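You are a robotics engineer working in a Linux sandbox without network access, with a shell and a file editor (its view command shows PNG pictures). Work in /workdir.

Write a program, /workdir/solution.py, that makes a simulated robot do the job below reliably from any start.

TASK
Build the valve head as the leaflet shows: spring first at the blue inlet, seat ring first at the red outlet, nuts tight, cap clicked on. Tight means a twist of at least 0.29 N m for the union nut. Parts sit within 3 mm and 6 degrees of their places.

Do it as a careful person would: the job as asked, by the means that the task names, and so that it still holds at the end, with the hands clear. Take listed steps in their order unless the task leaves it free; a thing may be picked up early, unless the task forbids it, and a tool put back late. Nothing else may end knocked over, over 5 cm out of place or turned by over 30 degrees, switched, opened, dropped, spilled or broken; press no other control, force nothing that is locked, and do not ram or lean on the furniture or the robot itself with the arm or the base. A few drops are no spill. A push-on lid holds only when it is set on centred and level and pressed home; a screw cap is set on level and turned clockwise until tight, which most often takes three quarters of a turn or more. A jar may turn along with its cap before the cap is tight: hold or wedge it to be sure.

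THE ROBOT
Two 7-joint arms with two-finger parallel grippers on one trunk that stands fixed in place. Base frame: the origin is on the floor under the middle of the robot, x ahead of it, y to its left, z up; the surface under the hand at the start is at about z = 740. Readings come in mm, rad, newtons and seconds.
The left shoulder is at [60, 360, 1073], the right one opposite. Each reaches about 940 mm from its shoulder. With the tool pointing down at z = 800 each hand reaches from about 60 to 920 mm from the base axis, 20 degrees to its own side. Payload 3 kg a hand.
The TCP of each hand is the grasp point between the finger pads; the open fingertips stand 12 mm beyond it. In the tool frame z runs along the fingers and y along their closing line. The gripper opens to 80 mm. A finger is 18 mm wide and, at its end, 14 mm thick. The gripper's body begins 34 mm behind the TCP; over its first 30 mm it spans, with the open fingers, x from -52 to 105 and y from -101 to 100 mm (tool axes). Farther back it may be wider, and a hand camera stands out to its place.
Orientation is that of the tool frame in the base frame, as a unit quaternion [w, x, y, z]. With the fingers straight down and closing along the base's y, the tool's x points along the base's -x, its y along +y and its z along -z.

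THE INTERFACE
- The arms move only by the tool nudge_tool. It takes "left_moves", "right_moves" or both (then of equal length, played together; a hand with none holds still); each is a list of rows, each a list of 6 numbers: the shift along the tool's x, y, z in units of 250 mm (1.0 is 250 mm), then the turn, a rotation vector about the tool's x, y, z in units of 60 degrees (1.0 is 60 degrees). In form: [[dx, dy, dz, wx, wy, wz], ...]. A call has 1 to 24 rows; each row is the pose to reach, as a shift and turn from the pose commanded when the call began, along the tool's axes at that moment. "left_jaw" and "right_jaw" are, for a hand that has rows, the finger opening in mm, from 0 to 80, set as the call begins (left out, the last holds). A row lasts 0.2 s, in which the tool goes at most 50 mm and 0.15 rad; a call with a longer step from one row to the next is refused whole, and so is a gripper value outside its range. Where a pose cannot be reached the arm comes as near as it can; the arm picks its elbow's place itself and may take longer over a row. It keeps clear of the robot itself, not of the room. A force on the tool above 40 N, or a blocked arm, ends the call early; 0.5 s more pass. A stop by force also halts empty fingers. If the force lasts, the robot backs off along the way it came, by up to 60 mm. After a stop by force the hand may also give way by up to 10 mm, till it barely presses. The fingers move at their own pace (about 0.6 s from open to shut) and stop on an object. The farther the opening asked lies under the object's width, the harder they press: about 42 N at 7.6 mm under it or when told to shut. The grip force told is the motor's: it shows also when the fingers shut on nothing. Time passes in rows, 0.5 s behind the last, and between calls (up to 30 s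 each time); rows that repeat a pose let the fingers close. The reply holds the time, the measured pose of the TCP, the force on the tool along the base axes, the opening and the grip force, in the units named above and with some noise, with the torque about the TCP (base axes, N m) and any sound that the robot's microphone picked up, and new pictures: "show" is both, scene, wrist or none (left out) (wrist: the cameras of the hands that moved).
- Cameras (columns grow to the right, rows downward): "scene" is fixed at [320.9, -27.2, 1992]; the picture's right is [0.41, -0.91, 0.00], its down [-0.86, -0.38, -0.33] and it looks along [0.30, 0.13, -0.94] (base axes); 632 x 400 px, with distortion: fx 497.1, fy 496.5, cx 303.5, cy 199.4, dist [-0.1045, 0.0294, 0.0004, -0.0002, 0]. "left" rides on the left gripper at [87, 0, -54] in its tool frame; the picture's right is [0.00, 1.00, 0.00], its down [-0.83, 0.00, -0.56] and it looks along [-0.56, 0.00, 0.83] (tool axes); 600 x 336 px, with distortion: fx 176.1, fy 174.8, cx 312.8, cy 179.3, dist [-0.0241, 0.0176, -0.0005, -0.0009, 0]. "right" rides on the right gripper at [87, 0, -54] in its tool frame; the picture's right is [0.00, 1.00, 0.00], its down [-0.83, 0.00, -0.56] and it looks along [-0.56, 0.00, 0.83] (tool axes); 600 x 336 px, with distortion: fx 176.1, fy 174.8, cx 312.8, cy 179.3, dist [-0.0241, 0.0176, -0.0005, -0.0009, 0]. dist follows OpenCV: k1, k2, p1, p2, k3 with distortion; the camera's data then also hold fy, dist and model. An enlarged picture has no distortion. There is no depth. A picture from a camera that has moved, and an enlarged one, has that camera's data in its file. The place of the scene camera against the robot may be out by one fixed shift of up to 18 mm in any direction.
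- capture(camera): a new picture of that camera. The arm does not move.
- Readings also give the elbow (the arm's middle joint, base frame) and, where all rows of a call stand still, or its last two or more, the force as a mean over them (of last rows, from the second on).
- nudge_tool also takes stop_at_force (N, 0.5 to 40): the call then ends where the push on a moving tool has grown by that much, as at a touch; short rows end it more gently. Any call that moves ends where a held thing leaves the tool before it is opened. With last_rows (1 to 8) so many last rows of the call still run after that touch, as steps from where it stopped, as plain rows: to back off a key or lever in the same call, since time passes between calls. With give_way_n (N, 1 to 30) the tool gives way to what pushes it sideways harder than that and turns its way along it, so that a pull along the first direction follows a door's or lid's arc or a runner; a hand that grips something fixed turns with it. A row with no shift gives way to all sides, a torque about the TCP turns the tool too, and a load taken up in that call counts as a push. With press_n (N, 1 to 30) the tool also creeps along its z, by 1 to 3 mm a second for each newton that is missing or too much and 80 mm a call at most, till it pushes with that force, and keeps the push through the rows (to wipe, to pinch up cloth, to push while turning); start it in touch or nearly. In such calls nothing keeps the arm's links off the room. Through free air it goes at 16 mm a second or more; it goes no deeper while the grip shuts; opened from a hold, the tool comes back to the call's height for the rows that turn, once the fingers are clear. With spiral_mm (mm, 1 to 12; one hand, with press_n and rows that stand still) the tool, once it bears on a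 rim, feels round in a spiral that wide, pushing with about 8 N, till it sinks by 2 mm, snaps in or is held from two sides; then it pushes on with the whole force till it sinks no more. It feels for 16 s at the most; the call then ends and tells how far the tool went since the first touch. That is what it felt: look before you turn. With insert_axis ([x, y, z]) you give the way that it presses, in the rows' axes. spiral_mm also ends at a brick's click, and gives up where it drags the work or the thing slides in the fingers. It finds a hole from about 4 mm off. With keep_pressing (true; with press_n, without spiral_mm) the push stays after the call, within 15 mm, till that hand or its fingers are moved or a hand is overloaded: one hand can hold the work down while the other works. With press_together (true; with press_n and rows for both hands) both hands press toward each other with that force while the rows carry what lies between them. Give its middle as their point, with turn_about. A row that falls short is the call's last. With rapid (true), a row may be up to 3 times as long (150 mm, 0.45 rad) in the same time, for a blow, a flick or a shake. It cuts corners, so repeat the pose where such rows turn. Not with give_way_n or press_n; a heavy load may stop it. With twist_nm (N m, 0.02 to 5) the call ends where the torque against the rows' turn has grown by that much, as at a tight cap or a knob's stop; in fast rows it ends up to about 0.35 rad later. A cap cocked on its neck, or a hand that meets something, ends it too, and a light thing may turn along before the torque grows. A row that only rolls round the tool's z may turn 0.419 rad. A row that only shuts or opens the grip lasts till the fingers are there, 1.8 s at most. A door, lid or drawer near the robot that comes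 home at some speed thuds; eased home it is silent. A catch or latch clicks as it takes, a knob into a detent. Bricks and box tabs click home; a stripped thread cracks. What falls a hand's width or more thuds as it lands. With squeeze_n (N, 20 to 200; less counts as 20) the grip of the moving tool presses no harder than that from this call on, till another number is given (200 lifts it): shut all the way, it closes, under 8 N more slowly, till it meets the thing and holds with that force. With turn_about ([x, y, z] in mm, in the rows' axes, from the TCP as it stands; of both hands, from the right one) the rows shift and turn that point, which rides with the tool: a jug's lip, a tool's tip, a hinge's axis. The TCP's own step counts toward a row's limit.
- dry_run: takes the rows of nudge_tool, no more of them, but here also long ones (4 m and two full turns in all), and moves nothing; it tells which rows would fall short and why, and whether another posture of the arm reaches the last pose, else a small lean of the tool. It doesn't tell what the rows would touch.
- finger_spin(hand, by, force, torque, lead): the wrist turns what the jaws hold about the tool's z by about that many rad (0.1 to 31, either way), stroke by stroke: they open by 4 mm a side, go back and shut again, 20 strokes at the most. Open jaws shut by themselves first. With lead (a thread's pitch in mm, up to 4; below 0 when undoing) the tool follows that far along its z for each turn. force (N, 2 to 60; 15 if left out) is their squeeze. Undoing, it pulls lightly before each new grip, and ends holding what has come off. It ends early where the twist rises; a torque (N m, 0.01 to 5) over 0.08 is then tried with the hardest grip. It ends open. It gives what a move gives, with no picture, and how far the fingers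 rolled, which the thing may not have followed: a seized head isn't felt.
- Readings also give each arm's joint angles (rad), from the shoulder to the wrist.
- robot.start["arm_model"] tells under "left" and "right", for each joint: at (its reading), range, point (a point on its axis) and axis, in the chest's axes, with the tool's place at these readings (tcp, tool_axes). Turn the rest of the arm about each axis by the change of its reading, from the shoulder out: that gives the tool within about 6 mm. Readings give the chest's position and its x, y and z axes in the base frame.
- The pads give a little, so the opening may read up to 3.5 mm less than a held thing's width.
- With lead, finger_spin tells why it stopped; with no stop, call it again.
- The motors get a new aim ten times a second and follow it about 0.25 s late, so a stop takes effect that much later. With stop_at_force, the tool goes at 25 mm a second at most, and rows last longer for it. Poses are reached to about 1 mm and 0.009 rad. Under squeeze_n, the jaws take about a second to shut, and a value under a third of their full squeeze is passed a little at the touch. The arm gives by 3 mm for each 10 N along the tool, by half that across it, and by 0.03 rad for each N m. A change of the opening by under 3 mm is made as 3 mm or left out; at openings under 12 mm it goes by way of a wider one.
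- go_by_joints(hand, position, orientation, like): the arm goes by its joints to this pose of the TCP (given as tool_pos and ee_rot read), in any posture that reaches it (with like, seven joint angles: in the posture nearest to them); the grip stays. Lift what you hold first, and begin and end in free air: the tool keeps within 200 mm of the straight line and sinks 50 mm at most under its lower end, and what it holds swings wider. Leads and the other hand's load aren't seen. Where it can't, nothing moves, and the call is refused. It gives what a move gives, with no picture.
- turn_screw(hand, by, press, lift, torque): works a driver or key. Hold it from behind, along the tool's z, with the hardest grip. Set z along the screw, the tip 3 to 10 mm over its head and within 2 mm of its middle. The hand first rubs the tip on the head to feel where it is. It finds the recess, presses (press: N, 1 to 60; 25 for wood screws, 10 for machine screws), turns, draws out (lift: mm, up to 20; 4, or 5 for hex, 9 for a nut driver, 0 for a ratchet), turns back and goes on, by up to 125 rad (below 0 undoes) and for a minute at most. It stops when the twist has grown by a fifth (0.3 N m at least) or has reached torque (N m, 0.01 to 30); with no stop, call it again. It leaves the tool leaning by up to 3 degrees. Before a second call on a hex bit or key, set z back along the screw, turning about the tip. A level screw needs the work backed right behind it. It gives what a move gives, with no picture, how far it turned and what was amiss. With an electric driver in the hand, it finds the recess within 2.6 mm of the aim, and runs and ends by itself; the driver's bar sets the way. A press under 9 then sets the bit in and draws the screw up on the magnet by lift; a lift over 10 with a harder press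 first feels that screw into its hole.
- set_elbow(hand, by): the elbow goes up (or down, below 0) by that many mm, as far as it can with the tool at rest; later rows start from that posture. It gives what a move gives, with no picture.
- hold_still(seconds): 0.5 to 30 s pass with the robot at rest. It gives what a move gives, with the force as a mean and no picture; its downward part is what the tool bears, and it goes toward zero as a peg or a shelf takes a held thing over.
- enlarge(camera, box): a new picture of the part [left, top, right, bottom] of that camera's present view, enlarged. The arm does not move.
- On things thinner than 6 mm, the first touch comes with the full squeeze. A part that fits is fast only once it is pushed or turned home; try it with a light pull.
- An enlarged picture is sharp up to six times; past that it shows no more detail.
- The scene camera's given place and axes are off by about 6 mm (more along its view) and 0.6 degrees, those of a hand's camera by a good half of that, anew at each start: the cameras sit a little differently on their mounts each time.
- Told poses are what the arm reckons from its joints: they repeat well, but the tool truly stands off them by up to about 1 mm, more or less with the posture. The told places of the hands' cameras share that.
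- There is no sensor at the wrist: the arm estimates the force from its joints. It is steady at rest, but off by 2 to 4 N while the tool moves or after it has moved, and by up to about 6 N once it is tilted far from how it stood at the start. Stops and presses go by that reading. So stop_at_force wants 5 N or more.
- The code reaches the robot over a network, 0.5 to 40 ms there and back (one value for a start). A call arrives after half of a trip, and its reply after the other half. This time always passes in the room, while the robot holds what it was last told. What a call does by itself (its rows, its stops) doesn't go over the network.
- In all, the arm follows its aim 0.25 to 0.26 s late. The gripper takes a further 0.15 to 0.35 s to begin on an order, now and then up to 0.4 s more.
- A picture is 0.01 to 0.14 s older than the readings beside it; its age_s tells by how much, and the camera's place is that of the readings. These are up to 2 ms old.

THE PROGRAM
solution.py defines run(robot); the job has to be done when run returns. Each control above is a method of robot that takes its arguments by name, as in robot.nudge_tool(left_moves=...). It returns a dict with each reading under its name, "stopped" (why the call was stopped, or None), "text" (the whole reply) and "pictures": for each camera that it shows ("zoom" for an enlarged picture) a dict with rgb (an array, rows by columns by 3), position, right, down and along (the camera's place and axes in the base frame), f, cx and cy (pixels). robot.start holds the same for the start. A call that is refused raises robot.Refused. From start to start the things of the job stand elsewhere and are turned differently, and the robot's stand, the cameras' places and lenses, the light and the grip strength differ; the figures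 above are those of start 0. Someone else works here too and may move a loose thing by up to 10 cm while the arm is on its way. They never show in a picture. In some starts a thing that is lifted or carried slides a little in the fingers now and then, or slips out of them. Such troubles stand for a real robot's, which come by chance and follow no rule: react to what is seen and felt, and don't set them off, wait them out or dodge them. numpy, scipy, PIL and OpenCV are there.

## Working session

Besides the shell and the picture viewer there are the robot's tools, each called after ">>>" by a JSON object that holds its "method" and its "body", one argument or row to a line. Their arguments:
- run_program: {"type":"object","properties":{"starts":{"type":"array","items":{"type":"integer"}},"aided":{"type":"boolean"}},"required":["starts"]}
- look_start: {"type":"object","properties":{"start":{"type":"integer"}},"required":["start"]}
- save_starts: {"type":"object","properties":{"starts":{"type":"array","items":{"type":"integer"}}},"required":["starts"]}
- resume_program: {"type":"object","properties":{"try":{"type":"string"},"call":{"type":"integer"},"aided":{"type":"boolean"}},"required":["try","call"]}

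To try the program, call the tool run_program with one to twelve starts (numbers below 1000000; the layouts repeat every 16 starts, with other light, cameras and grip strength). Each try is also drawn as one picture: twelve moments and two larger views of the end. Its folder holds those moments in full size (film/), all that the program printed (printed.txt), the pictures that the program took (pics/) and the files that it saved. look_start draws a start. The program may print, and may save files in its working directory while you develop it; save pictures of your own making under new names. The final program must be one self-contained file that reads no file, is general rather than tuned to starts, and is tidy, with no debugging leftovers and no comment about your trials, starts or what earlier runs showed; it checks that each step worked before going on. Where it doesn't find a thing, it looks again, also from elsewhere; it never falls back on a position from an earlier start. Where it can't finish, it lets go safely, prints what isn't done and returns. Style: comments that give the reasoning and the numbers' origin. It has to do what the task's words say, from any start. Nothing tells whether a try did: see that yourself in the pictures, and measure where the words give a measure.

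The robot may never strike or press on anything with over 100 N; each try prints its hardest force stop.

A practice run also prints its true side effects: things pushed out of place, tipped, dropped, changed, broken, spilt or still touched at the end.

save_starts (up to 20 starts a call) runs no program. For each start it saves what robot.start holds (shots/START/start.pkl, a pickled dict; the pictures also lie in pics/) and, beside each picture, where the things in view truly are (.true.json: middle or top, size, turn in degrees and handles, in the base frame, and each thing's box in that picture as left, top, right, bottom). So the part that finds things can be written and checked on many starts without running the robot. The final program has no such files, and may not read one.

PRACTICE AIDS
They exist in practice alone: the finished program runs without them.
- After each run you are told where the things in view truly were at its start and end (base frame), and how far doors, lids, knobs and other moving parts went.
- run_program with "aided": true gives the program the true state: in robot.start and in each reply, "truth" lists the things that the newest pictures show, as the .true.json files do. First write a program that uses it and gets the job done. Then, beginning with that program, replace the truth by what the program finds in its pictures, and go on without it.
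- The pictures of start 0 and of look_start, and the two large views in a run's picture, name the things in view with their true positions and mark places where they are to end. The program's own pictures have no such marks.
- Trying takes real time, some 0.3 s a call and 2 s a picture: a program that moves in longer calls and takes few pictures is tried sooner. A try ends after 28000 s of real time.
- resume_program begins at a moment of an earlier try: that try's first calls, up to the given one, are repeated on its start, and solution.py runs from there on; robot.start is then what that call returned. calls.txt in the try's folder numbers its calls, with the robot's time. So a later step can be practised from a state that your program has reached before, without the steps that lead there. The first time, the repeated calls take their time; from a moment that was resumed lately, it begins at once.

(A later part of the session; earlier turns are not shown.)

View /workdir/runs/020_start2/sheet2.jpg

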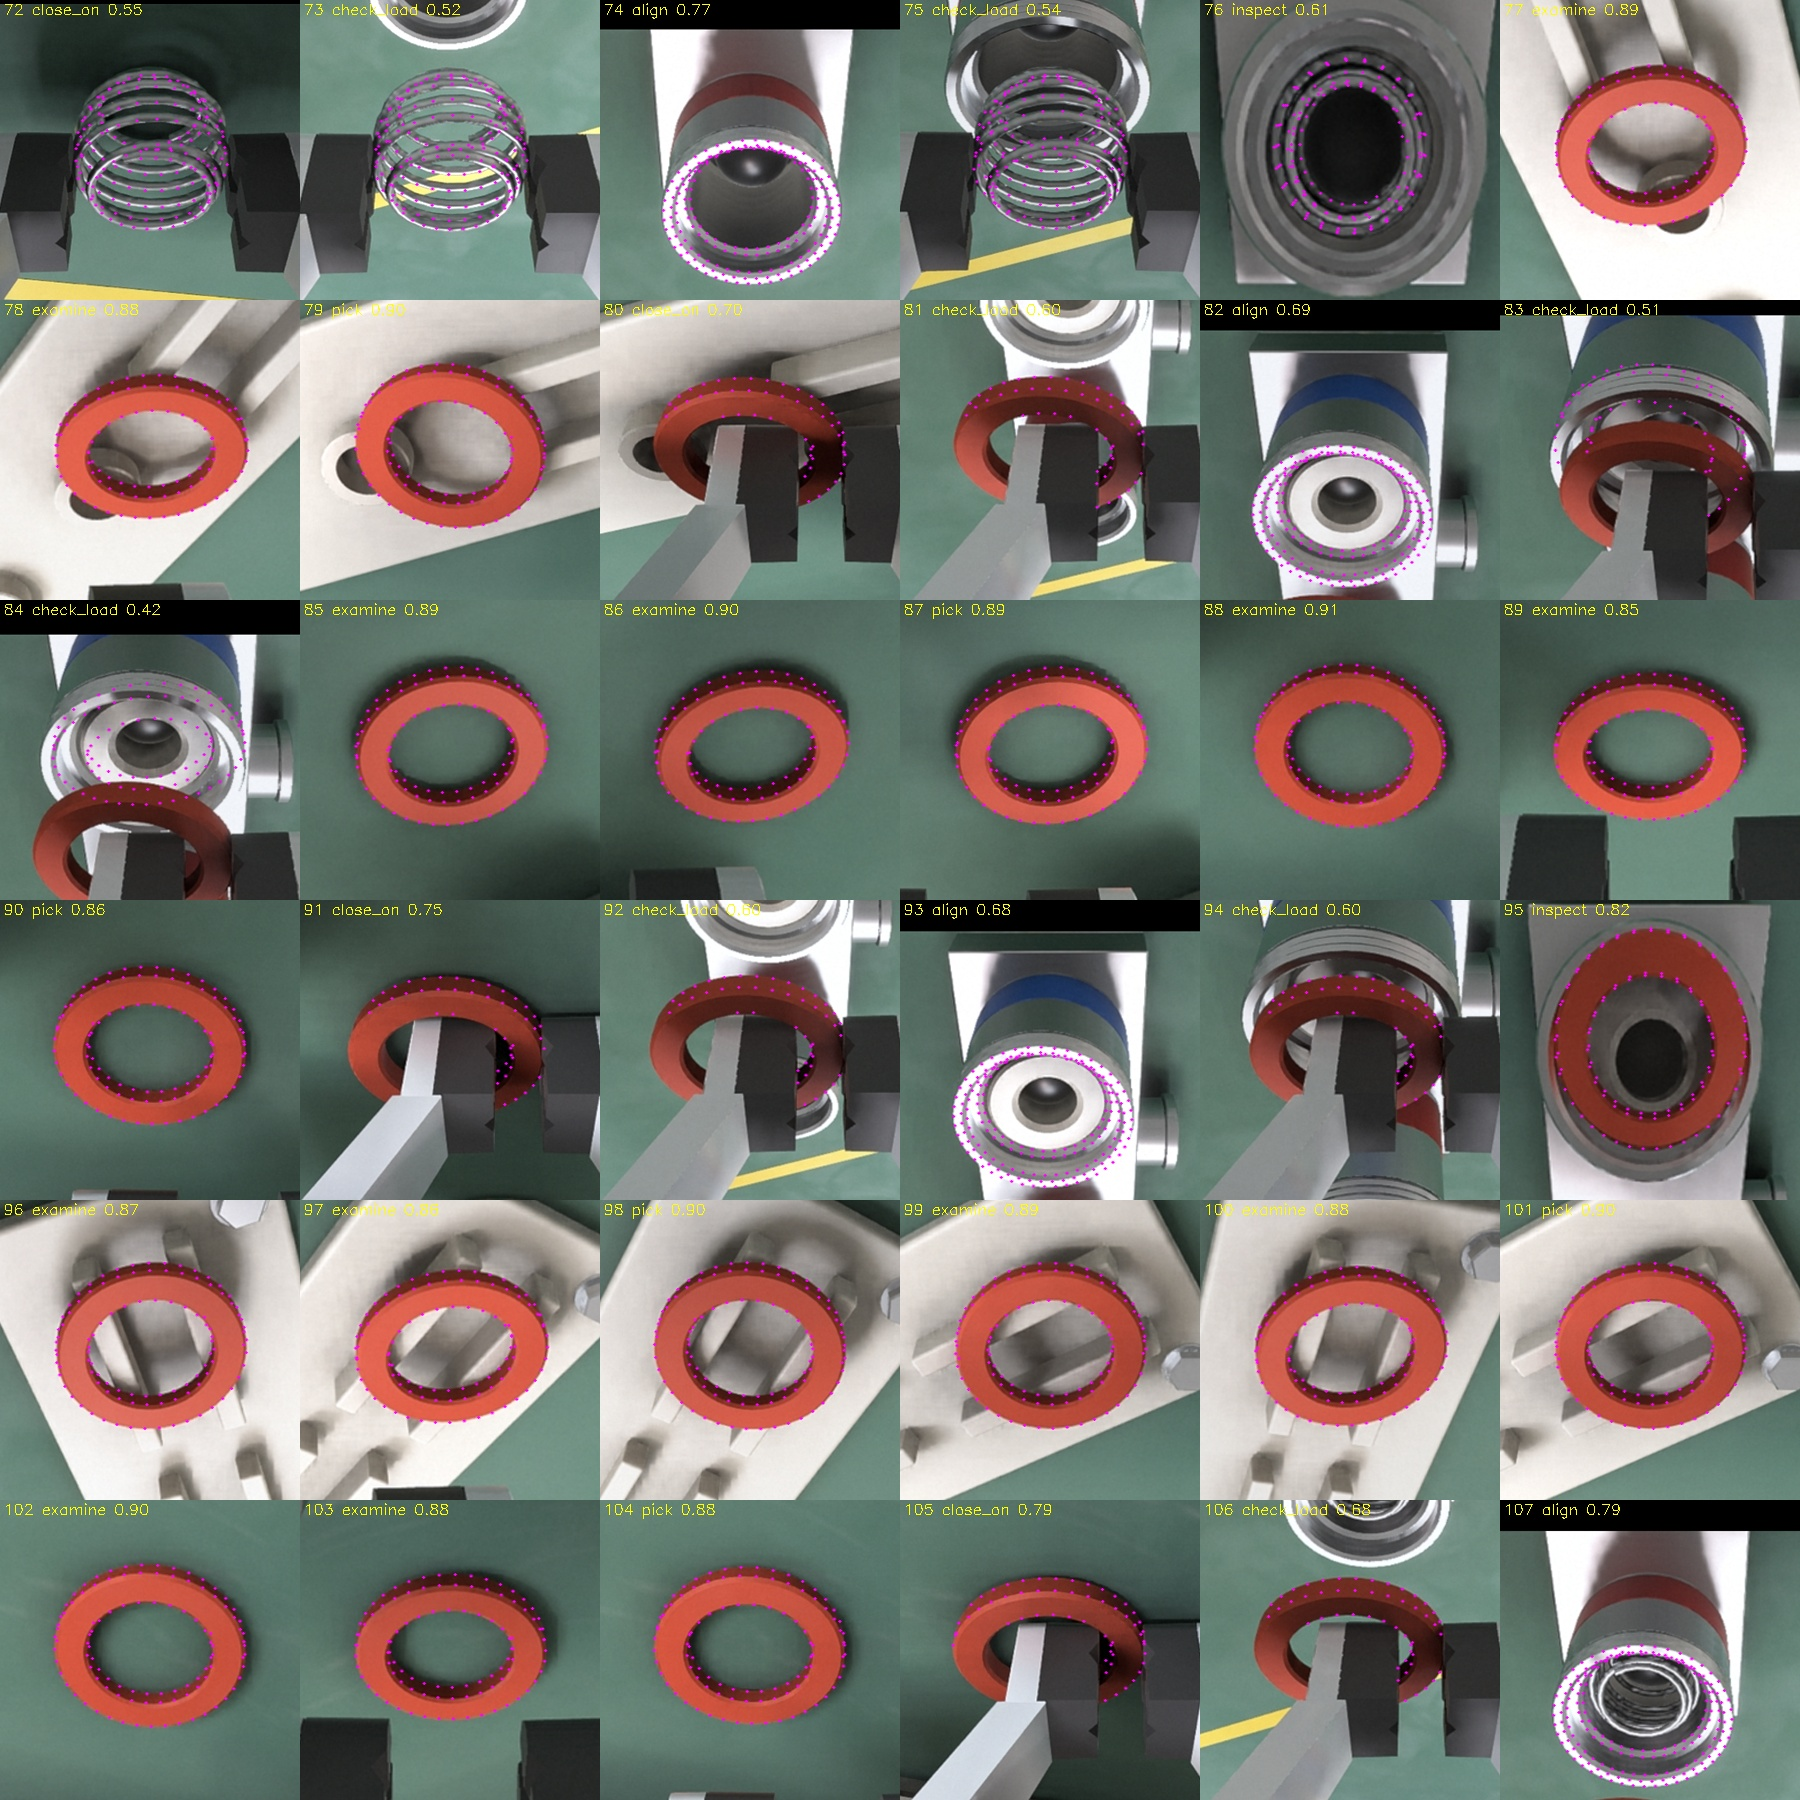

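```bash
cd /workdir && ls && wc -l src/*.py && cat mk.sh && cat src/d_job.py
```

```text
__pycache__
dev
mk.sh
pics
runs
shots
solution.py
src
start0
  392 src/a_vision.py
  182 src/b_robot.py
  141 src/c_bench.py
  543 src/d_job.py
   73 src/z_debug.py
 1331 total
#!/bin/bash
# dev build: with the debug wrapper; "final": without
cd /workdir; if [ "$1" = final ]; then cat src/[a-y]_*.py > solution.py; else cat src/[a-z]_*.py > solution.py; fi; python -m py_compile solution.py && wc -l solution.py


# ---------------------------------------------------------------- the job

# The leaflet's steps, each with the height of the fitted part's middle over the bench (the port's
# floor and the parts' heights added up). The outlet's nut goes on before the inlet's.
STEPS = [(SPRING, "blue", 24.5), (RING, "red", 20), (BALL, "blue", 41), (BALL, "red", 33),
         (RING, "blue", 53), (SPRING, "red", 49), (GASKET, "blue", 62), (GASKET, "red", 62),
         (TAIL, "blue", 86.5), (NOZZLE, "red", 91), (NUT, "red", 67), (NUT, "blue", 67), (CAP, "red", 113)]

# tips: the fingertips' height over the part's foot; width: what the gripper reads on it; sink: how
# far the foot goes into the port (the cap: over the nozzle) before it is let go. The fingers
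# can't follow into a port, so small parts are held high up and sunk till the tips reach the rim.
Hold = collections.namedtuple("Hold", "tips width sink")
HOLDS = {SPRING: Hold(11, 28.5, 10), RING: Hold(8, 28.5, 8), BALL: Hold(7, 20.5, 7), GASKET: Hold(0.7, 8.6, 0.7),
         TAIL: Hold(22, 19.8, 3), NOZZLE: Hold(14, 18.2, 3), NUT: Hold(11, 53, 2.5), CAP: Hold(6, 18.2, 12)}

Grip = collections.namedtuple("Grip", "hand at axes gap pitch wall")


class Mishap(Exception):
    """Something went amiss that another attempt may mend."""


class Job:
    def __init__(self, robot):
        self.rig, self.bench = Rig(robot), Bench()
        self.hands = Hand(self.rig, "left"), Hand(self.rig, "right")
        self.hand = None        # the one at work; the other is parked
        self.main = self.hands[0]
        self.steps = list(STEPS)
        self.bad_grips = []

    # ------------------------------------------------------------ getting about

    def use(self, hand):
        """Park the other arm beside the trunk, and bring this one over the bench."""
        if hand is not self.hand:
            self.park(self.hands[hand is self.hands[0]])
            self.hand = hand
            hand.move(self.lookout(hand), DOWN)
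            if hand.mat is None:
                view = hand.look(level(hand.at) + UP * self.bench.top, 150)
                hand.mat = np.median(tint(view.rgb)[..., :2], axis=(0, 1))

    def lookout(self, hand):
        """A place over the near half of the bench, higher than anything that stands there."""
        return np.array([520.0, 160.0 * hand.sign, self.bench.top + 280])

    def park(self, hand):
        if hand is self.hand:
            self.travel(self.lookout(hand), DOWN)
        hand.move(np.array([380.0, 380.0 * hand.sign, self.bench.top + 320]), DOWN)

    def travel(self, at, axes, jaw=None):
        """Go there with 10 mm to spare all round, ending higher if need be.

        A load is carried as low as the bench allows, so that it hasn't far to fall should it
        slip. Where the hand would swing into a leaflet or a wall, it draws back before it turns.
        """
        hand, heights = self.hand, self.bench.heights(12)
        outline, start, end = hand.outline(jaw), hand.aim, (at, axes)
        back = [(p + 130 * unit(level(self.lookout(hand) - p)), r) for p, r in (start, end)]
        best = None
        for route in ([start, end], [start, back[0], end], [start, back[1], end], [start, *back, end]):
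            poses = [start] + [pose for leg in zip(route, route[1:]) for pose in hand.line(*leg, 20, 7)]
            floor = np.array([p[2] + 10 + self.bench.overlap(heights, p, r, outline) for p, r in poses])
            cost = max(floor.max(), start[0][2], at[2], self.bench.top + 165) + 10 * len(route)
            if best is None or cost < best[0]:
                best = cost, poses, floor
        _, poses, floor = best
        last = max(at[2], floor[-1])
        floor = ndimage.maximum_filter1d(floor, 3)
        if not hand.load:
            floor = np.maximum(floor, [p[2] for p, _ in poses])
        floor[[0, -1]] = np.maximum(floor[[0, -1]], [start[0][2], last])
        floor = np.minimum(np.maximum.accumulate(floor), np.maximum.accumulate(floor[::-1])[::-1]) if not hand.load \
            else ndimage.grey_closing(floor, 7, mode="nearest")
        way = [(level(p) + UP * z, r) for (p, r), z in zip(poses, floor)]
        # The arm lags by a quarter of a second; repeated poses keep it from cutting the corners.
        way = [start, way[0], *way, way[-1], *[(level(at) + UP * last, axes)] * 2]
        if not hand.play([pose for leg in zip(way, way[1:]) for pose in hand.line(*leg, 30, 8)]):
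            self.check_grip()
            raise Mishap("the arm was stopped on its way")
        self.check_grip()
        if jaw is not None:
            hand.open(jaw)

    def view(self, target, axes, distance, slant, radius):
        self.travel(viewpoint(target, axes, distance, slant), axes)
        return self.hand.look(target, radius)

    # ------------------------------------------------------------ getting to know the bench

    def survey(self):
        """Overlapping pictures of all that this arm can reach, the last row leaning to see farther."""
        views = []
        for row, (x, pitch) in enumerate(((440, 0), (570, 0), (700, 0), (810, 22))):
            for y in (360, 160, -30)[::(-1) ** row]:
                target = np.array([x, y * self.hand.sign, self.bench.top])
                views.append(self.view(target, posture(0, pitch), 346, 15, 150))
        self.bench.surveys[self.hand] = views
        self.bench.chart()
        return views

    def begin(self):
        """Find the body, calibrate the camera on it, touch it for its height, and list the parts."""
        bench = self.bench
        for hand in self.hands * 2:
            self.use(hand)
            views = self.survey()
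            if bench.find_body(views):
                break
        else:
            raise Mishap("the valve body is nowhere to be seen")
        port, sights = self.sight_port()
        self.calibrate(port, sights, 4.0)
        self.touch(port)
        self.calibrate(port, sights, 0.15)
        for view in views:
            view.correct(hand.mount)
        bench.chart()
        bench.find_body(views)
        bench.take_stock(views, [step[0] for step in self.steps])
        self.main = next((hand for hand in self.hands if all(
            hand.reaches(stack[0].at + 45 * UP, posture(0)) for stack in bench.stacks.values())), hand)

    def landmark(self, stack):
        """What shows best where a port is: its rim, or the nut that covers that."""
        return next((thing for thing in stack if thing.shape is NUT), stack[0])

    def sight_port(self):
        """Pictures of the nearer port from all sides, from near and far, and with the tool leaning."""
        hand = self.hand
        mark = min(map(self.landmark, self.bench.stacks.values()), key=lambda thing: norm(thing.at - hand.shoulder))
        sights = []
        for yaw, pitch, distance, slant in ((0, 0, 230, 20), (0, 0, 130, 8), (70, 0, 140, 35), (0, 20, 150, 25),
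                                            (0, -20, 150, 42), (-70, 0, 140, 35), (0, 0, 140, 35)):
            axes = posture(heading(mark.at - hand.shoulder) + yaw, pitch)
            if hand.reaches(viewpoint(mark.top, axes, distance, slant), axes):
                sights.append(self.view(mark.top, axes, distance, slant, 42))
        return mark, sights

    def calibrate(self, mark, sights, height_doubt):
        """Find the camera's error on its mount that makes all the sights agree on the mark's top."""
        hand = self.hand
        for _ in range(2):
            seen = []
            for view in sights:
                view.correct(hand.mount)
                others, ray = self.bench.neighbours(mark), unit(mark.top - view.eye)
                match = refine(search(mark, [view], 14, others), [view], shifts(4 * ray), others)
                if match.score > 0.45:
                    seen.append((view, (match.top - view.eye) @ view.axes))
            if len(seen) < 4:
                raise Mishap("the port doesn't show well enough to calibrate the camera")

            def errors(x):
                # Doubts: the mount as told; a sight 0.25 mm across the ray and 1 mm along it.
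                errors = [x[:3] / 3.5, x[3:6] / 0.35, [(x[8] - mark.top[2]) / height_doubt]]
                for view, own in seen:
                    view.correct(x[:6])
                    error = (x[6:] - view.eye) @ view.axes - own
                    errors.append((error - 0.75 * (error @ unit(own)) * unit(own)) / 0.25)
                return np.concatenate(errors)

            x = least_squares(errors, np.r_[hand.mount, mark.top], loss="soft_l1", f_scale=2).x
            hand.mount, hand.calibrated = x[:6], True
            stack = next(stack for stack in self.bench.stacks.values() if mark in stack)
            self.bench.shift(stack, (x[6:] - mark.top) * [1, 1, height_doubt > 1])

    def touch(self, port):
        """Set both fingertips on the port's rim: a picture tells heights less well than that."""
        hand, axes = self.hand, self.hand.aim[1]
        self.travel(port.top + UP * (TIP + 10), axes, jaw=27)
        if hand.feel(port.top + UP * (TIP - 8), step=1.5, force=6):
            raise Mishap("the fingertips found no rim on the port")
        self.bench.top = hand.at[2] - TIP - PORT.height
        for stack in self.bench.stacks.values():
            stack[0].at[2] = self.bench.top + PORT.height / 2

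    def employ(self, hand):
        """Take up work with that hand, calibrating its camera the first time."""
        self.use(hand)
        if not hand.calibrated:
            self.calibrate(*self.sight_port(), 0.15)

    def locate(self, shape):
        """The nearest part of that shape; if none is listed, look again, then with the other arm."""
        for hand in (None, *self.hands):
            if hand:
                self.employ(hand)
                self.bench.take_stock(self.survey(), [step[0] for step in self.steps])
            listed = [thing for thing in self.bench.loose if thing.shape is shape]
            if listed:
                return min(listed, key=lambda thing: norm(thing.at - self.hand.at))
        raise Mishap(f"no {shape.name} is to be seen")

    # ------------------------------------------------------------ picking up

    def grip_at(self, hand, thing, yaw, pitch, wall):
        """A grip across the part, or, with `wall` 1 or -1, on that side of a gasket's wall."""
        shape, axes = thing.shape, posture(yaw, pitch)
        tip = thing.at + UP * (HOLDS[shape].tips - shape.height / 2)
        if shape is GASKET:
            # Only the lower corner of a leaning fingertip gets down beside so thin a part.
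            tip += 9 * abs(axes[2, 0]) * UP + np.sign(pitch) * max(0, 0.4 * (abs(pitch) - 8)) * toward(yaw)
            # The inner finger (14 mm) just fits the hole when it is centred there.
            aside = 14.5 * wall * axes[:, 1]
            tip += aside - UP * (aside @ thing.axis) / thing.axis[2]
        gap = 15 if wall else 2 * shape.radius + 14 if shape is GASKET else HOLDS[shape].width + 22
        return Grip(hand, tip - TIP * axes[:, 2], axes, gap, pitch, wall)

    def plan(self, thing):
        """The best grip: within reach, with room round the hand, and if it can be, ready to insert."""
        bench = self.bench
        solid = [bench.heights(margin, 0, thing) for margin in (2, 6, 10, 16)]
        unknown = bench.heights(6, 70, thing)
        # A gasket is taken by its wall so that it stays round. If that has failed, it is first
        # taken across and laid on the mat.
        failed = sum(bool(grip.wall) - (not grip.wall) for grip in self.bad_grips) > 0
        walls = (1, -1) if thing.shape is GASKET and not (failed and thing.at[2] > bench.top + 4) else (0,)
        options = []
        for hand, pitch, yaw, wall in itertools.product(
                self.hands, (0, 10, -10, 15, -15, 20, -20, 25, -25, 32, -32), range(-180, 180, 10), walls):
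            grip = self.grip_at(hand, thing, yaw, pitch, wall)
            if hand.reaches(grip.at, grip.axes) and hand.reaches(grip.at + 70 * UP, grip.axes):
                cost = 8 * (pitch != 0 or hand is not self.main) + 0.2 * abs(pitch) + 6 * (hand is not self.main)
                cost += 0.012 * norm(turn_of(grip.axes @ hand.axes.T)) + 0.006 * abs(hand.split(grip.at, grip.axes)[0])
                cost += 6 * sum(norm(turn_of(grip.axes @ bad.axes.T)) < 25 for bad in self.bad_grips)
                # A leaning gasket is taken where it is highest, or across its level line.
                rise = thing.tilt * unit(level(thing.axis)) @ grip.axes[:, 1] if thing.shape is GASKET else 0
                options.append((cost + (0.8 * (thing.tilt + wall * rise) if wall else 0.8 * abs(rise)), grip))
        best = np.inf, None
        for cost, grip in sorted(options, key=lambda option: option[0]):
            if cost >= best[0]:
                break
            outline = np.vstack([HULL, fingers(grip.gap)])
            met = [bench.overlap(heights, grip.at, grip.axes, outline + [0, 0, -1]) > 0 for heights in (*solid, unknown)]
            eye = grip.at + 55 * UP + grip.axes @ CAMERA
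            hidden = bench.overlap(solid[1], thing.at, np.eye(3), np.linspace(0, eye - thing.at, 30)) > 0
            cost += np.dot(met, (np.inf if met[0] else 0, 12, 4, 2, 3)) + 5 * hidden
            best = min(best, (cost, grip), key=lambda option: option[0])
        if best[1] is None:
            raise Mishap(f"there is no room to take the {thing.shape.name}")
        return best[1]

    def examine(self, thing):
        """Look at a loose part from close by and put its place right."""
        hand, shape, others = self.hand, thing.shape, self.bench.neighbours(thing)
        views = [hand.look(thing.at, shape.radius + 22)]
        if shape is GASKET:
            # It may lean on the rack, at a height that only a second look from the side can tell.
            leans = [0 * UP] + [18 * toward(a) for a in range(0, 360, 60)]
            match = max((search(Thing(shape, thing.at, turn(lean)), views, 12, others) for lean in leans),
                        key=lambda thing: thing.score)
            freedoms = shifts(4 * unit(match.at - views[0].eye)) + turns(6 * EX, 6 * EY)
            match = refine(match, views, freedoms, others)
            if match.score > 0.45:
                at, axes = hand.aim
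                self.travel(at - 30 * unit(level(at - hand.shoulder)),
                            turn(UP * hand.sign * (50 if hand.split(at, axes)[0] < -40 else -50)) @ axes)
                views.append(hand.look(match.at, shape.radius + 22))
                match = refine(match, views, freedoms, others)
        else:
            match = refine(search(thing, views, 14, others), views, (), others)
        if match.score < 0.45 or colour_share(match, views[0], others) < 0.4:
            self.bench.loose = [other for other in self.bench.loose if other.shape is not shape]
            raise Mishap(f"the {shape.name} is no longer where it was")
        thing.at, thing.axes = match.at, match.axes

    def pick(self, shape):
        thing = self.locate(shape)
        grip = self.plan(thing)
        for _ in range(3):
            self.employ(grip.hand)
            self.travel(grip.at + 55 * UP, grip.axes, jaw=grip.gap)
            self.examine(thing)
            before, grip = grip, self.plan(thing)
            if grip.hand is before.hand:
                break
        hand = self.hand
        if shape is GASKET or norm(turn_of(grip.axes @ before.axes.T)) > 1 or norm(grip.at - before.at) > 8:
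            # Look once more from this very posture, in which the arm's small errors cancel.
            self.travel(grip.at + 40 * UP, grip.axes, jaw=grip.gap)
            match = refine(search(thing, [view := hand.look(thing.at, shape.radius + 15)], 4), [view])
            grip = grip._replace(at=grip.at + match.at - thing.at)
            thing.at = match.at
        self.bad_grips.append(grip)
        hand.move(level(grip.at) + UP * hand.aim[0][2], grip.axes)
        if hand.feel(grip.at + 7 * UP, step=5):
            hand.settle(grip.at + 7 * UP, grip.axes, 0.4 if grip.wall else 1.0)
            hand.feel(grip.at, step=2, force=6)
        if hand.at[2] - grip.at[2] > (1.9 if shape is GASKET else 3):
            raise Mishap(f"the fingers met something above the {shape.name}")
        self.close_on(thing, grip)
        self.bad_grips.pop()

    def close_on(self, thing, grip):
        """Shut the fingers, and note how the part sits in them while its height is still known."""
        hand, shape = self.hand, thing.shape
        self.bench.loose.remove(thing)
        squashed = shape is GASKET and not grip.wall
        if squashed:
            hand.open(26)
        else:
            hand.shut(20)
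            if abs(hand.gap - HOLDS[shape].width) > 2.2:
                hand.open(grip.gap)
                self.bench.loose.append(thing)
                raise Mishap(f"the fingers did not close on the {shape.name} as they should")
        across = hand.axes[:, 1]
        thing.at = thing.at + across * ((hand.at - thing.at) @ across - 13.4 * grip.wall)
        if not squashed:
            view = hand.look(thing.at, shape.radius + 12)
            freedoms = turns(5 * EX, 5 * EY) if shape is GASKET else ()
            thing = refine(search(thing, [view], 3, self.bench.neighbours(thing)), [view], freedoms,
                           self.bench.neighbours(thing))
        hand.load = Thing(shape, (thing.at - hand.at) @ hand.axes, hand.axes.T @ thing.axes)
        hand.load.width = hand.gap
        hand.load.ready = hand is self.main and not squashed and grip.pitch == 0
        hand.load.squashed = squashed

    def check_grip(self):
        hand = self.hand
        if hand.load and hand.gap < hand.load.width - 2.5:
            shape, hand.load = hand.load.shape, None
            self.bench.loose = [other for other in self.bench.loose if other.shape is not shape]
            raise Mishap(f"the {shape.name} slipped out of the fingers")

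    def check_load(self):
        """See whether the part still sits in the fingers as it did; True if so."""
        hand, held = self.hand, self.hand.held
        view = hand.look(held.at, held.shape.radius + 14)
        y = hand.axes[:, 1]
        plane = unit(np.cross(y, held.at - view.eye)), y
        freedoms = [] if held.shape is BALL else turns(5 * y) + turns(4 * hand.axes[:, 0]) * (held.shape is GASKET)
        match = refine(search(held, [view], 7, plane=plane), [view], freedoms, plane=plane)
        hand.load.at, hand.load.axes = (match.at - hand.at) @ hand.axes, hand.axes.T @ match.axes
        return norm(match.at - held.at) < 1.0 and match.tilt < (8 if held.shape is GASKET else 3.5)

    def set_down(self):
        """Stand the load upright on free mat, where the main hand can take it from straight above."""
        hand, bench, shape = self.hand, self.bench, self.hand.load.shape
        self.travel(hand.aim[0] + 15 * UP, hand.aim[1])
        if not hand.load.squashed:
            self.check_load()
        upright = turn_onto(hand.held.axis, UP) @ hand.axes
        room = ndimage.distance_transform_edt((bench.heights(0) <= bench.top + 1) & ~bench.edge) * bench.CELL
        ports = np.mean([stack[0].at for stack in bench.stacks.values()], axis=0)
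        # Nearer is better, but not at the cost of room for the fingers and, by the ports, the hand.
        costs = (bench.distance(hand.at) + 6 * np.maximum(55 - room, 0) + 6 * np.maximum(140 - bench.distance(ports), 0)
                 + 1e4 * ((bench.distance(self.main.shoulder) > 740) | (room < 30)))
        heights = bench.heights(8, 0)
        for _ in range(60):
            spot = np.r_[bench.places.reshape(-1, 2)[costs.argmin()], bench.top + shape.height / 2]
            costs[bench.distance(spot) < 20] = np.inf
            for yaw in sorted(range(-170, 181, 10), key=abs):
                axes = turn(UP * yaw) @ upright
                at = spot - axes @ hand.load.at
                if hand.reaches(at, axes) and bench.overlap(heights, at, axes, np.vstack([HULL, fingers(60)])) < 3:
                    self.travel(at + 12 * UP, axes)
                    hand.feel(at - 0.5 * UP, step=3, force=6)
                    self.release()
                    bench.loose.append(Thing(shape, spot))
                    return
        raise Mishap("there is no free place on the mat")

    def release(self):
        hand = self.hand
        gap = 48 if hand.load.squashed else 14 if hand.load.shape is GASKET else hand.gap + 9
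        hand.load = None
        hand.open(gap)
        hand.move(hand.aim[0] + 14 * UP, step=5)

    # ------------------------------------------------------------ fitting

    def window(self, colour):
        """The yaws, clockwise, at which the gripper's bar stays 30 degrees clear of the other port:
        if they are within reach, those with the camera on the side away from it."""
        port, other = (self.bench.stacks[c][0].at for c in sorted(self.bench.stacks, key=lambda c: c != colour))
        return max(([yaw for yaw in heading(other - port) + flip + np.arange(60, -61, -10)
                     if self.main.reaches(port + 50 * UP, posture(yaw))] for flip in (0, 180)),
                   key=lambda yaws: min(len(yaws), 11))

    def align(self, colour):
        """Put the port's place right from a picture, and return the point where the next part enters."""
        stack = self.bench.stacks[colour]
        mark = self.landmark(stack)
        view = self.hand.look(mark.top, 45)
        others = self.bench.neighbours(mark) + [self.hand.held] * bool(self.hand.load)
        match = refine(search(mark, [view], 14, others), [view], (), others)
        if match.score < 0.45:
            self.bench.find_body(self.survey())
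            raise Mishap(f"the {colour} port is no longer where it was")
        self.bench.shift(stack, match.at - mark.at)
        if not (self.hand.load and self.hand.load.shape is CAP):
            return stack[0].top
        nozzle = next(thing for thing in stack if thing.shape is NOZZLE)
        return refine(nozzle, [view], turns(EX, EY), [mark, self.hand.held]).top

    def insert(self, colour):
        """Sink the load into the port; it is let go only if it went in. A nut is held on to."""
        hand, stack = self.hand, self.bench.stacks[colour]
        shape, yaws = hand.load.shape, self.window(colour)
        axes = posture(yaws[0] if shape is NUT else yaws[len(yaws) // 2])
        highest = max(thing.top[2] for thing in stack)

        def tcp(foot):
            return foot - axes @ hand.load.foot

        self.travel(tcp(level(stack[0].at) + UP * max(stack[0].top[2] + 42, highest + 22)), axes)
        if not self.check_load():
            hand.load.ready = False
            raise Mishap(f"the {shape.name} has slid in the fingers")
        mouth = self.align(colour)
        above = tcp(level(mouth) + UP * (highest + 3))
        goal = tcp(mouth - UP * HOLDS[shape].sink)
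        goal[2] = max(goal[2], stack[0].top[2] + TIP + 0.3)
        hand.move(level(above) + UP * hand.aim[0][2], axes)
        if hand.feel(above, step=5):
            hand.settle(above, axes)
            if not self.check_load():
                hand.load.ready = False
                raise Mishap(f"the {shape.name} has slid in the fingers")
            if shape is NUT and hand.feel(tcp(mouth + 3 * UP), step=3):
                hand.settle(tcp(mouth + 3 * UP), axes)
            # A chamfer may stop the first push while it draws the part to the middle.
            for force in (6, 6):
                if hand.at[2] - goal[2] < 0.8 or hand.feel(level(hand.aim[0]) + UP * goal[2], step=2, force=force, trust=0):
                    break
        self.check_grip()
        if hand.at[2] - goal[2] > max(1.5, 0.3 * HOLDS[shape].sink):
            raise Mishap(f"the {shape.name} did not go into the {colour} port")
        self.release()

    def screw(self, colour):
        """Run the nut down in strokes, then tighten it in small steps with the twist read at rest.

        The thread (2 mm pitch) runs freely for three turns, and the twist then grows by about
        0.045 N m a degree. The reading is off by up to 0.2 N m, so when it shows the nut tight,
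        6 degrees more make sure of that. Bearing down keeps the body from turning along.
        """
        hand, yaws, turned, slowly = self.hand, self.window(colour), 0.0, False
        # Any lower, and the gripper's bar would stand on the nozzle.
        at = self.bench.stacks[colour][0].top + UP * 19.6
        while turned < 5.5 * 360:
            yaw = yaws[0]
            hand.move(at, posture(yaw), jaw=64)
            hand.settle(at, posture(yaw), 0.6)
            hand.shut(60)
            if abs(hand.gap - HOLDS[NUT].width) > 2.5:
                raise Mishap(f"the fingers did not close on the {colour} nut")
            middle, tight = hand.aim[0], False
            while yaw > yaws[-1] + 1 and not tight:
                slowly |= turned + yaw - yaws[-1] > 2.75 * 360
                step = 10 if slowly else yaw - yaws[-1]
                yaw, turned = yaw - step, turned + step
                if slowly:
                    hand.move(middle - 4 * UP, posture(yaw), turn_step=3, trust=0)
                    if hand.read("torque")[2] > 0.35:
                        hand.move(middle - 4 * UP, posture(yaw - 6), turn_step=2, trust=0)
                        yaw, tight = yaw - 6, hand.read("torque")[2] > 0.35
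                elif not hand.move(middle - UP * step / 180, posture(yaw), trust=0, twist_nm=0.5):
                    slowly = True
                    break
            hand.move(hand.at, hand.axes, trust=0)      # ease off before the fingers open
            hand.open(64)
            if tight:
                return
        raise Mishap(f"the {colour} nut does not get tight")

    def click(self, cap):
        """Press the cap home with the shut fingertips; it takes about 11 N, and the arm gives 0.4 mm a newton."""
        hand, axes = self.hand, self.hand.aim[1]
        self.travel(cap.top + UP * (TIP + 12), axes)
        hand.shut(20)
        hand.feel(cap.top + UP * (TIP - 3), step=2, force=6)
        at = hand.at
        for depth in (7, 10, 13):
            if "snap" not in self.rig.heard:
                hand.move(at - UP * depth, step=1.5, trust=0)
        hand.move(at + UP * 15, step=4, trust=0)
        if "snap" not in self.rig.heard:
            raise Mishap("the cap did not click")

    def inspect(self, shape, colour, height):
        """The part as a picture shows it at its place, or None if it isn't there."""
        stack = self.bench.stacks[colour]
        due = Thing(shape, level(stack[0].at) + UP * (self.bench.top + height))
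        yaws = self.window(colour)
        inside = due.top[2] < stack[0].top[2]
        poses = [(posture(yaws[len(yaws) // 2] + turned), 125, 4 if inside else 30) for turned in (0, 45, -45, 90, -90, 180)]
        target = stack[0].top if inside else due.at
        pose = next((p for p in poses if self.hand.reaches(viewpoint(target, *p), p[0])), poses[0])
        view = self.view(target, *pose, 38)
        others = stack
        freedoms = shifts(2 * unit(due.at - view.eye)) + turns(3 * EX, 3 * EY) * (shape is not BALL)
        match = refine(search(due, [view], 4, others), [view], freedoms, others)
        match.colour = colour_share(match, view, others)
        return match

    def fit(self, shape, colour, height):
        """One step of the leaflet, with fresh attempts for as long as they may help."""
        self.bad_grips, self.rig.heard = [], ""
        stack = self.bench.stacks[colour]
        due = Thing(shape, level(stack[0].at) + UP * (self.bench.top + height))
        for _ in range(12):
            try:
                if not self.hand.load:
                    self.pick(shape)
                if not self.hand.load.ready:
                    self.set_down()
                    continue
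                self.insert(colour)
                break
            except Mishap as mishap:
                print(f"{mishap}; trying again")
        else:
            raise Mishap(f"the {shape.name} could not be brought to the {colour} port")
        due.at = level(stack[0].at) + UP * due.at[2]
        if shape is NUT:
            self.screw(colour)
        if shape is CAP:
            self.click(due)
        match = self.inspect(shape, colour, height)
        stack.append(due)

    def run(self):
        try:
            self.begin()
            while self.steps:
                self.fit(*self.steps[0])
                self.steps.pop(0)
        except Mishap as mishap:
            print(f"Giving up: {mishap}.")
        self.park(self.hand)
        print("Not done:" if self.steps else "The valve head is built.",
              ", ".join(f"{shape.name} at the {colour} port" for shape, colour, _ in self.steps))


def run(robot):
    Job(robot).run()
```

```bash
cd /workdir && cat src/b_robot.py
```

```text
# ---------------------------------------------------------------- the hands

DOWN = np.diag([-1.0, 1.0, -1.0])       # fingers down, closing along y, camera toward the robot
TIP = 12.0                              # the fingertips stand this far beyond the TCP
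CAMERA = np.array([87.0, 0.0, -54.0])


def posture(yaw, pitch=0.0):
    """The tool's axes, closing line level. A positive pitch lowers the camera's side."""
    return turn(UP * yaw) @ turn(-EY * pitch) @ DOWN


def slab(xs, ys, zs):
    """Points 5 mm apart over a box given as (from, to) along each axis."""
    return np.array(list(itertools.product(*(np.linspace(a, b, int((b - a) / 5) + 1) for a, b in (xs, ys, zs)))))


# What of the hand can meet something from above or from the side, in the tool frame: the
# gripper's bar, its box, the camera with its bracket, and the wrist.
HULL = np.vstack([slab((-22, 22), (-101, 101), (-34, -34)), slab((-33, 33), (-102, 102), (-60, -60)),
                  slab((-53, -33), (-18, 18), (-45, -45)), slab((-53, -53), (-18, 18), (-90, -50)),
                  slab((66, 106), (-17, 17), (-38, -38)), slab((108, 108), (-17, 17), (-75, -40)),
                  slab((33, 66), (-10, 10), (-70, -70)), *(circle(r, z, 40)[0] for r, z in ((55, -120), (75, -200)))])


def fingers(gap):
    """Points on the fingertips and, wider, on the fingers' backs."""
    one = np.vstack([slab((-9, 9), (0, 15), (TIP, TIP)), slab((-10, 10), (16, 26), (-15, -15))]) + EY * gap / 2
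    return np.vstack([one, one * [1, -1, 1]])


class Rig:
    """The robot, its newest readings and the sounds it has heard."""

    def __init__(self, robot):
        self.robot, self.reading, self.heard = robot, robot.start, ""

    def call(self, name, **arguments):
        reply = getattr(self.robot, name)(**arguments)
        if "left_tool_pos" in reply:
            self.reading = reply
        self.heard += "".join(line for line in reply["text"].splitlines() if line.startswith("heard"))
        return reply


class Hand:
    """One arm with its gripper and camera."""

    def __init__(self, rig, side):
        self.rig, self.side = rig, side
        self.sign = 1 if side == "left" else -1
        self.shoulder = np.array([60.0, 360.0 * self.sign, 1073.0])
        self.aim = self.at, self.axes       # the commanded pose, from which rows are reckoned
        picture = rig.robot.start["pictures"][side]
        self.lens = picture["f"], np.array([picture["cx"], picture["cy"]]), np.array(picture["rgb"].shape[1::-1])
        self.camera_axes = self.axes.T @ np.c_[picture["right"], picture["down"], picture["along"]]
        self.mount, self.calibrated = np.zeros(6), False
        self.mat = None                     # the mat's tint in this camera
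        self.load = None                    # what it holds, in the tool frame

    def read(self, name):
        return np.array(self.rig.reading[f"{self.side}_{name}"], float)

    @property
    def at(self):
        return self.read("tool_pos")

    @property
    def axes(self):
        return Rotation.from_quat(np.roll(self.read("ee_rot"), -1)).as_matrix()

    @property
    def gap(self):
        return float(self.read("finger_gap"))

    @property
    def held(self):
        """The load in the base frame."""
        return Thing(self.load.shape, self.at + self.axes @ self.load.at, self.axes @ self.load.axes)

    def outline(self, jaw=None):
        """Points on the hand and its load, in the tool frame, with the fingers as they are and will be."""
        points = [HULL, fingers(self.gap), fingers(self.gap if jaw is None else jaw)]
        if self.load:
            shape = self.load.shape
            points += [self.load.placed(circle(r, -shape.height / 2, 16)[0]) for r in (shape.radius, shape.radius / 2)]
        return np.vstack(points)

    # The last joint stands at about (yaw - bearing from the shoulder), mirrored for the right
    # arm, and runs from -209 to 119 degrees. Paths are laid in that angle so as never to wrap.
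    def split(self, at, axes):
        """A tool orientation as the last joint's angle and a lean (a level rotation vector)."""
        lean = turn_onto(-UP, axes[:, 2])
        roll = self.sign * (heading(-lean.T @ axes[:, 0]) - heading(at - self.shoulder))
        return (roll + 225) % 360 - 225, turn_of(lean)

    def join(self, at, roll, lean):
        return turn(lean) @ posture(self.sign * roll + heading(at - self.shoulder))

    def reaches(self, at, axes):
        """From the arm's links: the wrist lies 207 mm behind the TCP and 88 mm to the side,
        and at most 719 mm from the shoulder. Some 10 mm and 20 degrees are kept in hand."""
        z = axes[:, 2]
        flange = at - 207 * z - self.shoulder
        wrist = flange - 88 * unit(flange - (flange @ z) * z)
        return 230 < norm(wrist) < 708 and -188 < self.split(at, axes)[0] < 98

    def line(self, start, end, step=45.0, turn_step=8.0):
        """The poses of a straight move, one to a row."""
        (roll0, lean0), (roll1, lean1) = self.split(*start), self.split(*end)
        swing = abs(roll1 - roll0) + norm(lean1 - lean0) + angle(level(start[0] - self.shoulder),
                                                                 level(end[0] - self.shoulder))
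        count = int(max(norm(end[0] - start[0]) / step, swing / turn_step)) + 1
        poses = []
        for share in np.arange(1, count + 1) / count:
            at = start[0] + share * (end[0] - start[0])
            poses.append((at, self.join(at, roll0 + share * (roll1 - roll0), lean0 + share * (lean1 - lean0))))
        return poses

    def play(self, poses, trust=0.3, jaw=None, **options):
        """Run through the poses; False if the move was stopped.

        The commanded pose is not told, so it is reckoned, and drawn toward the measured one by
        the share `trust`. In touch that is 0, or the arm's give would be asked for again and again.
        """
        if jaw is not None:
            options[f"{self.side}_jaw"] = float(jaw)
        for first in range(0, len(poses), 24):
            (at, axes), part = self.aim, poses[first:first + 24]
            rows = [np.r_[(p - at) @ axes / 250, turn_of(axes.T @ r) / 60].tolist() for p, r in part]
            reply = self.rig.call("nudge_tool", **{f"{self.side}_moves": rows}, **options)
            if reply["stopped"]:
                self.aim = self.at, self.axes
                return False
            at, axes = part[-1]
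            self.aim = at + trust * (self.at - at), turn(trust * turn_of(self.axes @ axes.T)) @ axes
        return True

    def move(self, at, axes=None, step=45.0, turn_step=8.0, **options):
        """A straight move, with one more row to come to rest in."""
        poses = self.line(self.aim, (at, self.aim[1] if axes is None else axes), step, turn_step)
        return self.play(poses + poses[-1:], **options)

    def feel(self, at, axes=None, step=4.0, force=7.0, trust=0.3):
        """A slow move that ends at a touch (the force reading is off by up to 4 N while moving)."""
        return self.move(at, axes, step, trust=trust, stop_at_force=force)

    def settle(self, at, axes, within=0.45):
        """Joint friction leaves the tool up to 1 mm off its aim: correct that in small moves."""
        for _ in range(6):
            if norm(level(at - self.at)) < within and abs(at[2] - self.at[2]) < within:
                break
            self.move(at, axes, trust=0.6)

    def open(self, gap):
        for _ in range(4):
            if abs(self.gap - gap) > 1.2:
                self.play([self.aim] * 2, trust=0, jaw=gap)

    def shut(self, force):
        """Close with that force and wait till the fingers stand."""
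        for _ in range(4):
            self.play([self.aim] * 2, trust=0, jaw=0, squeeze_n=force)
            if self.read("grip_force") > 10:
                break

    def look(self, point, radius):
        """An enlarged picture that takes in `radius` mm round the point."""
        f, middle, size = self.lens
        q = ((point - self.at) @ self.axes - CAMERA) @ self.camera_axes
        half = np.array([1.8, 1.0]) * np.clip(f * radius * norm(q) / q[2] ** 2, 28, size[1] / 2.1)
        centre = np.clip(middle + f * q[:2] / q[2], half, size - half)
        reply = self.rig.call("enlarge", camera=self.side, box=np.r_[centre - half, centre + half].tolist())
        return View(reply["pictures"]["zoom"], self.mount, self.mat, Thing(Fingers(self.gap), self.at, self.axes))


def viewpoint(target, axes, distance, slant):
    """Where the TCP must be for the camera to see the target `slant` degrees off the fingers'
    direction. The picture is free from -9 degrees to 47, where the fingertips begin."""
    return target - axes @ (CAMERA + distance * (turn(-EY * slant) @ UP))
```

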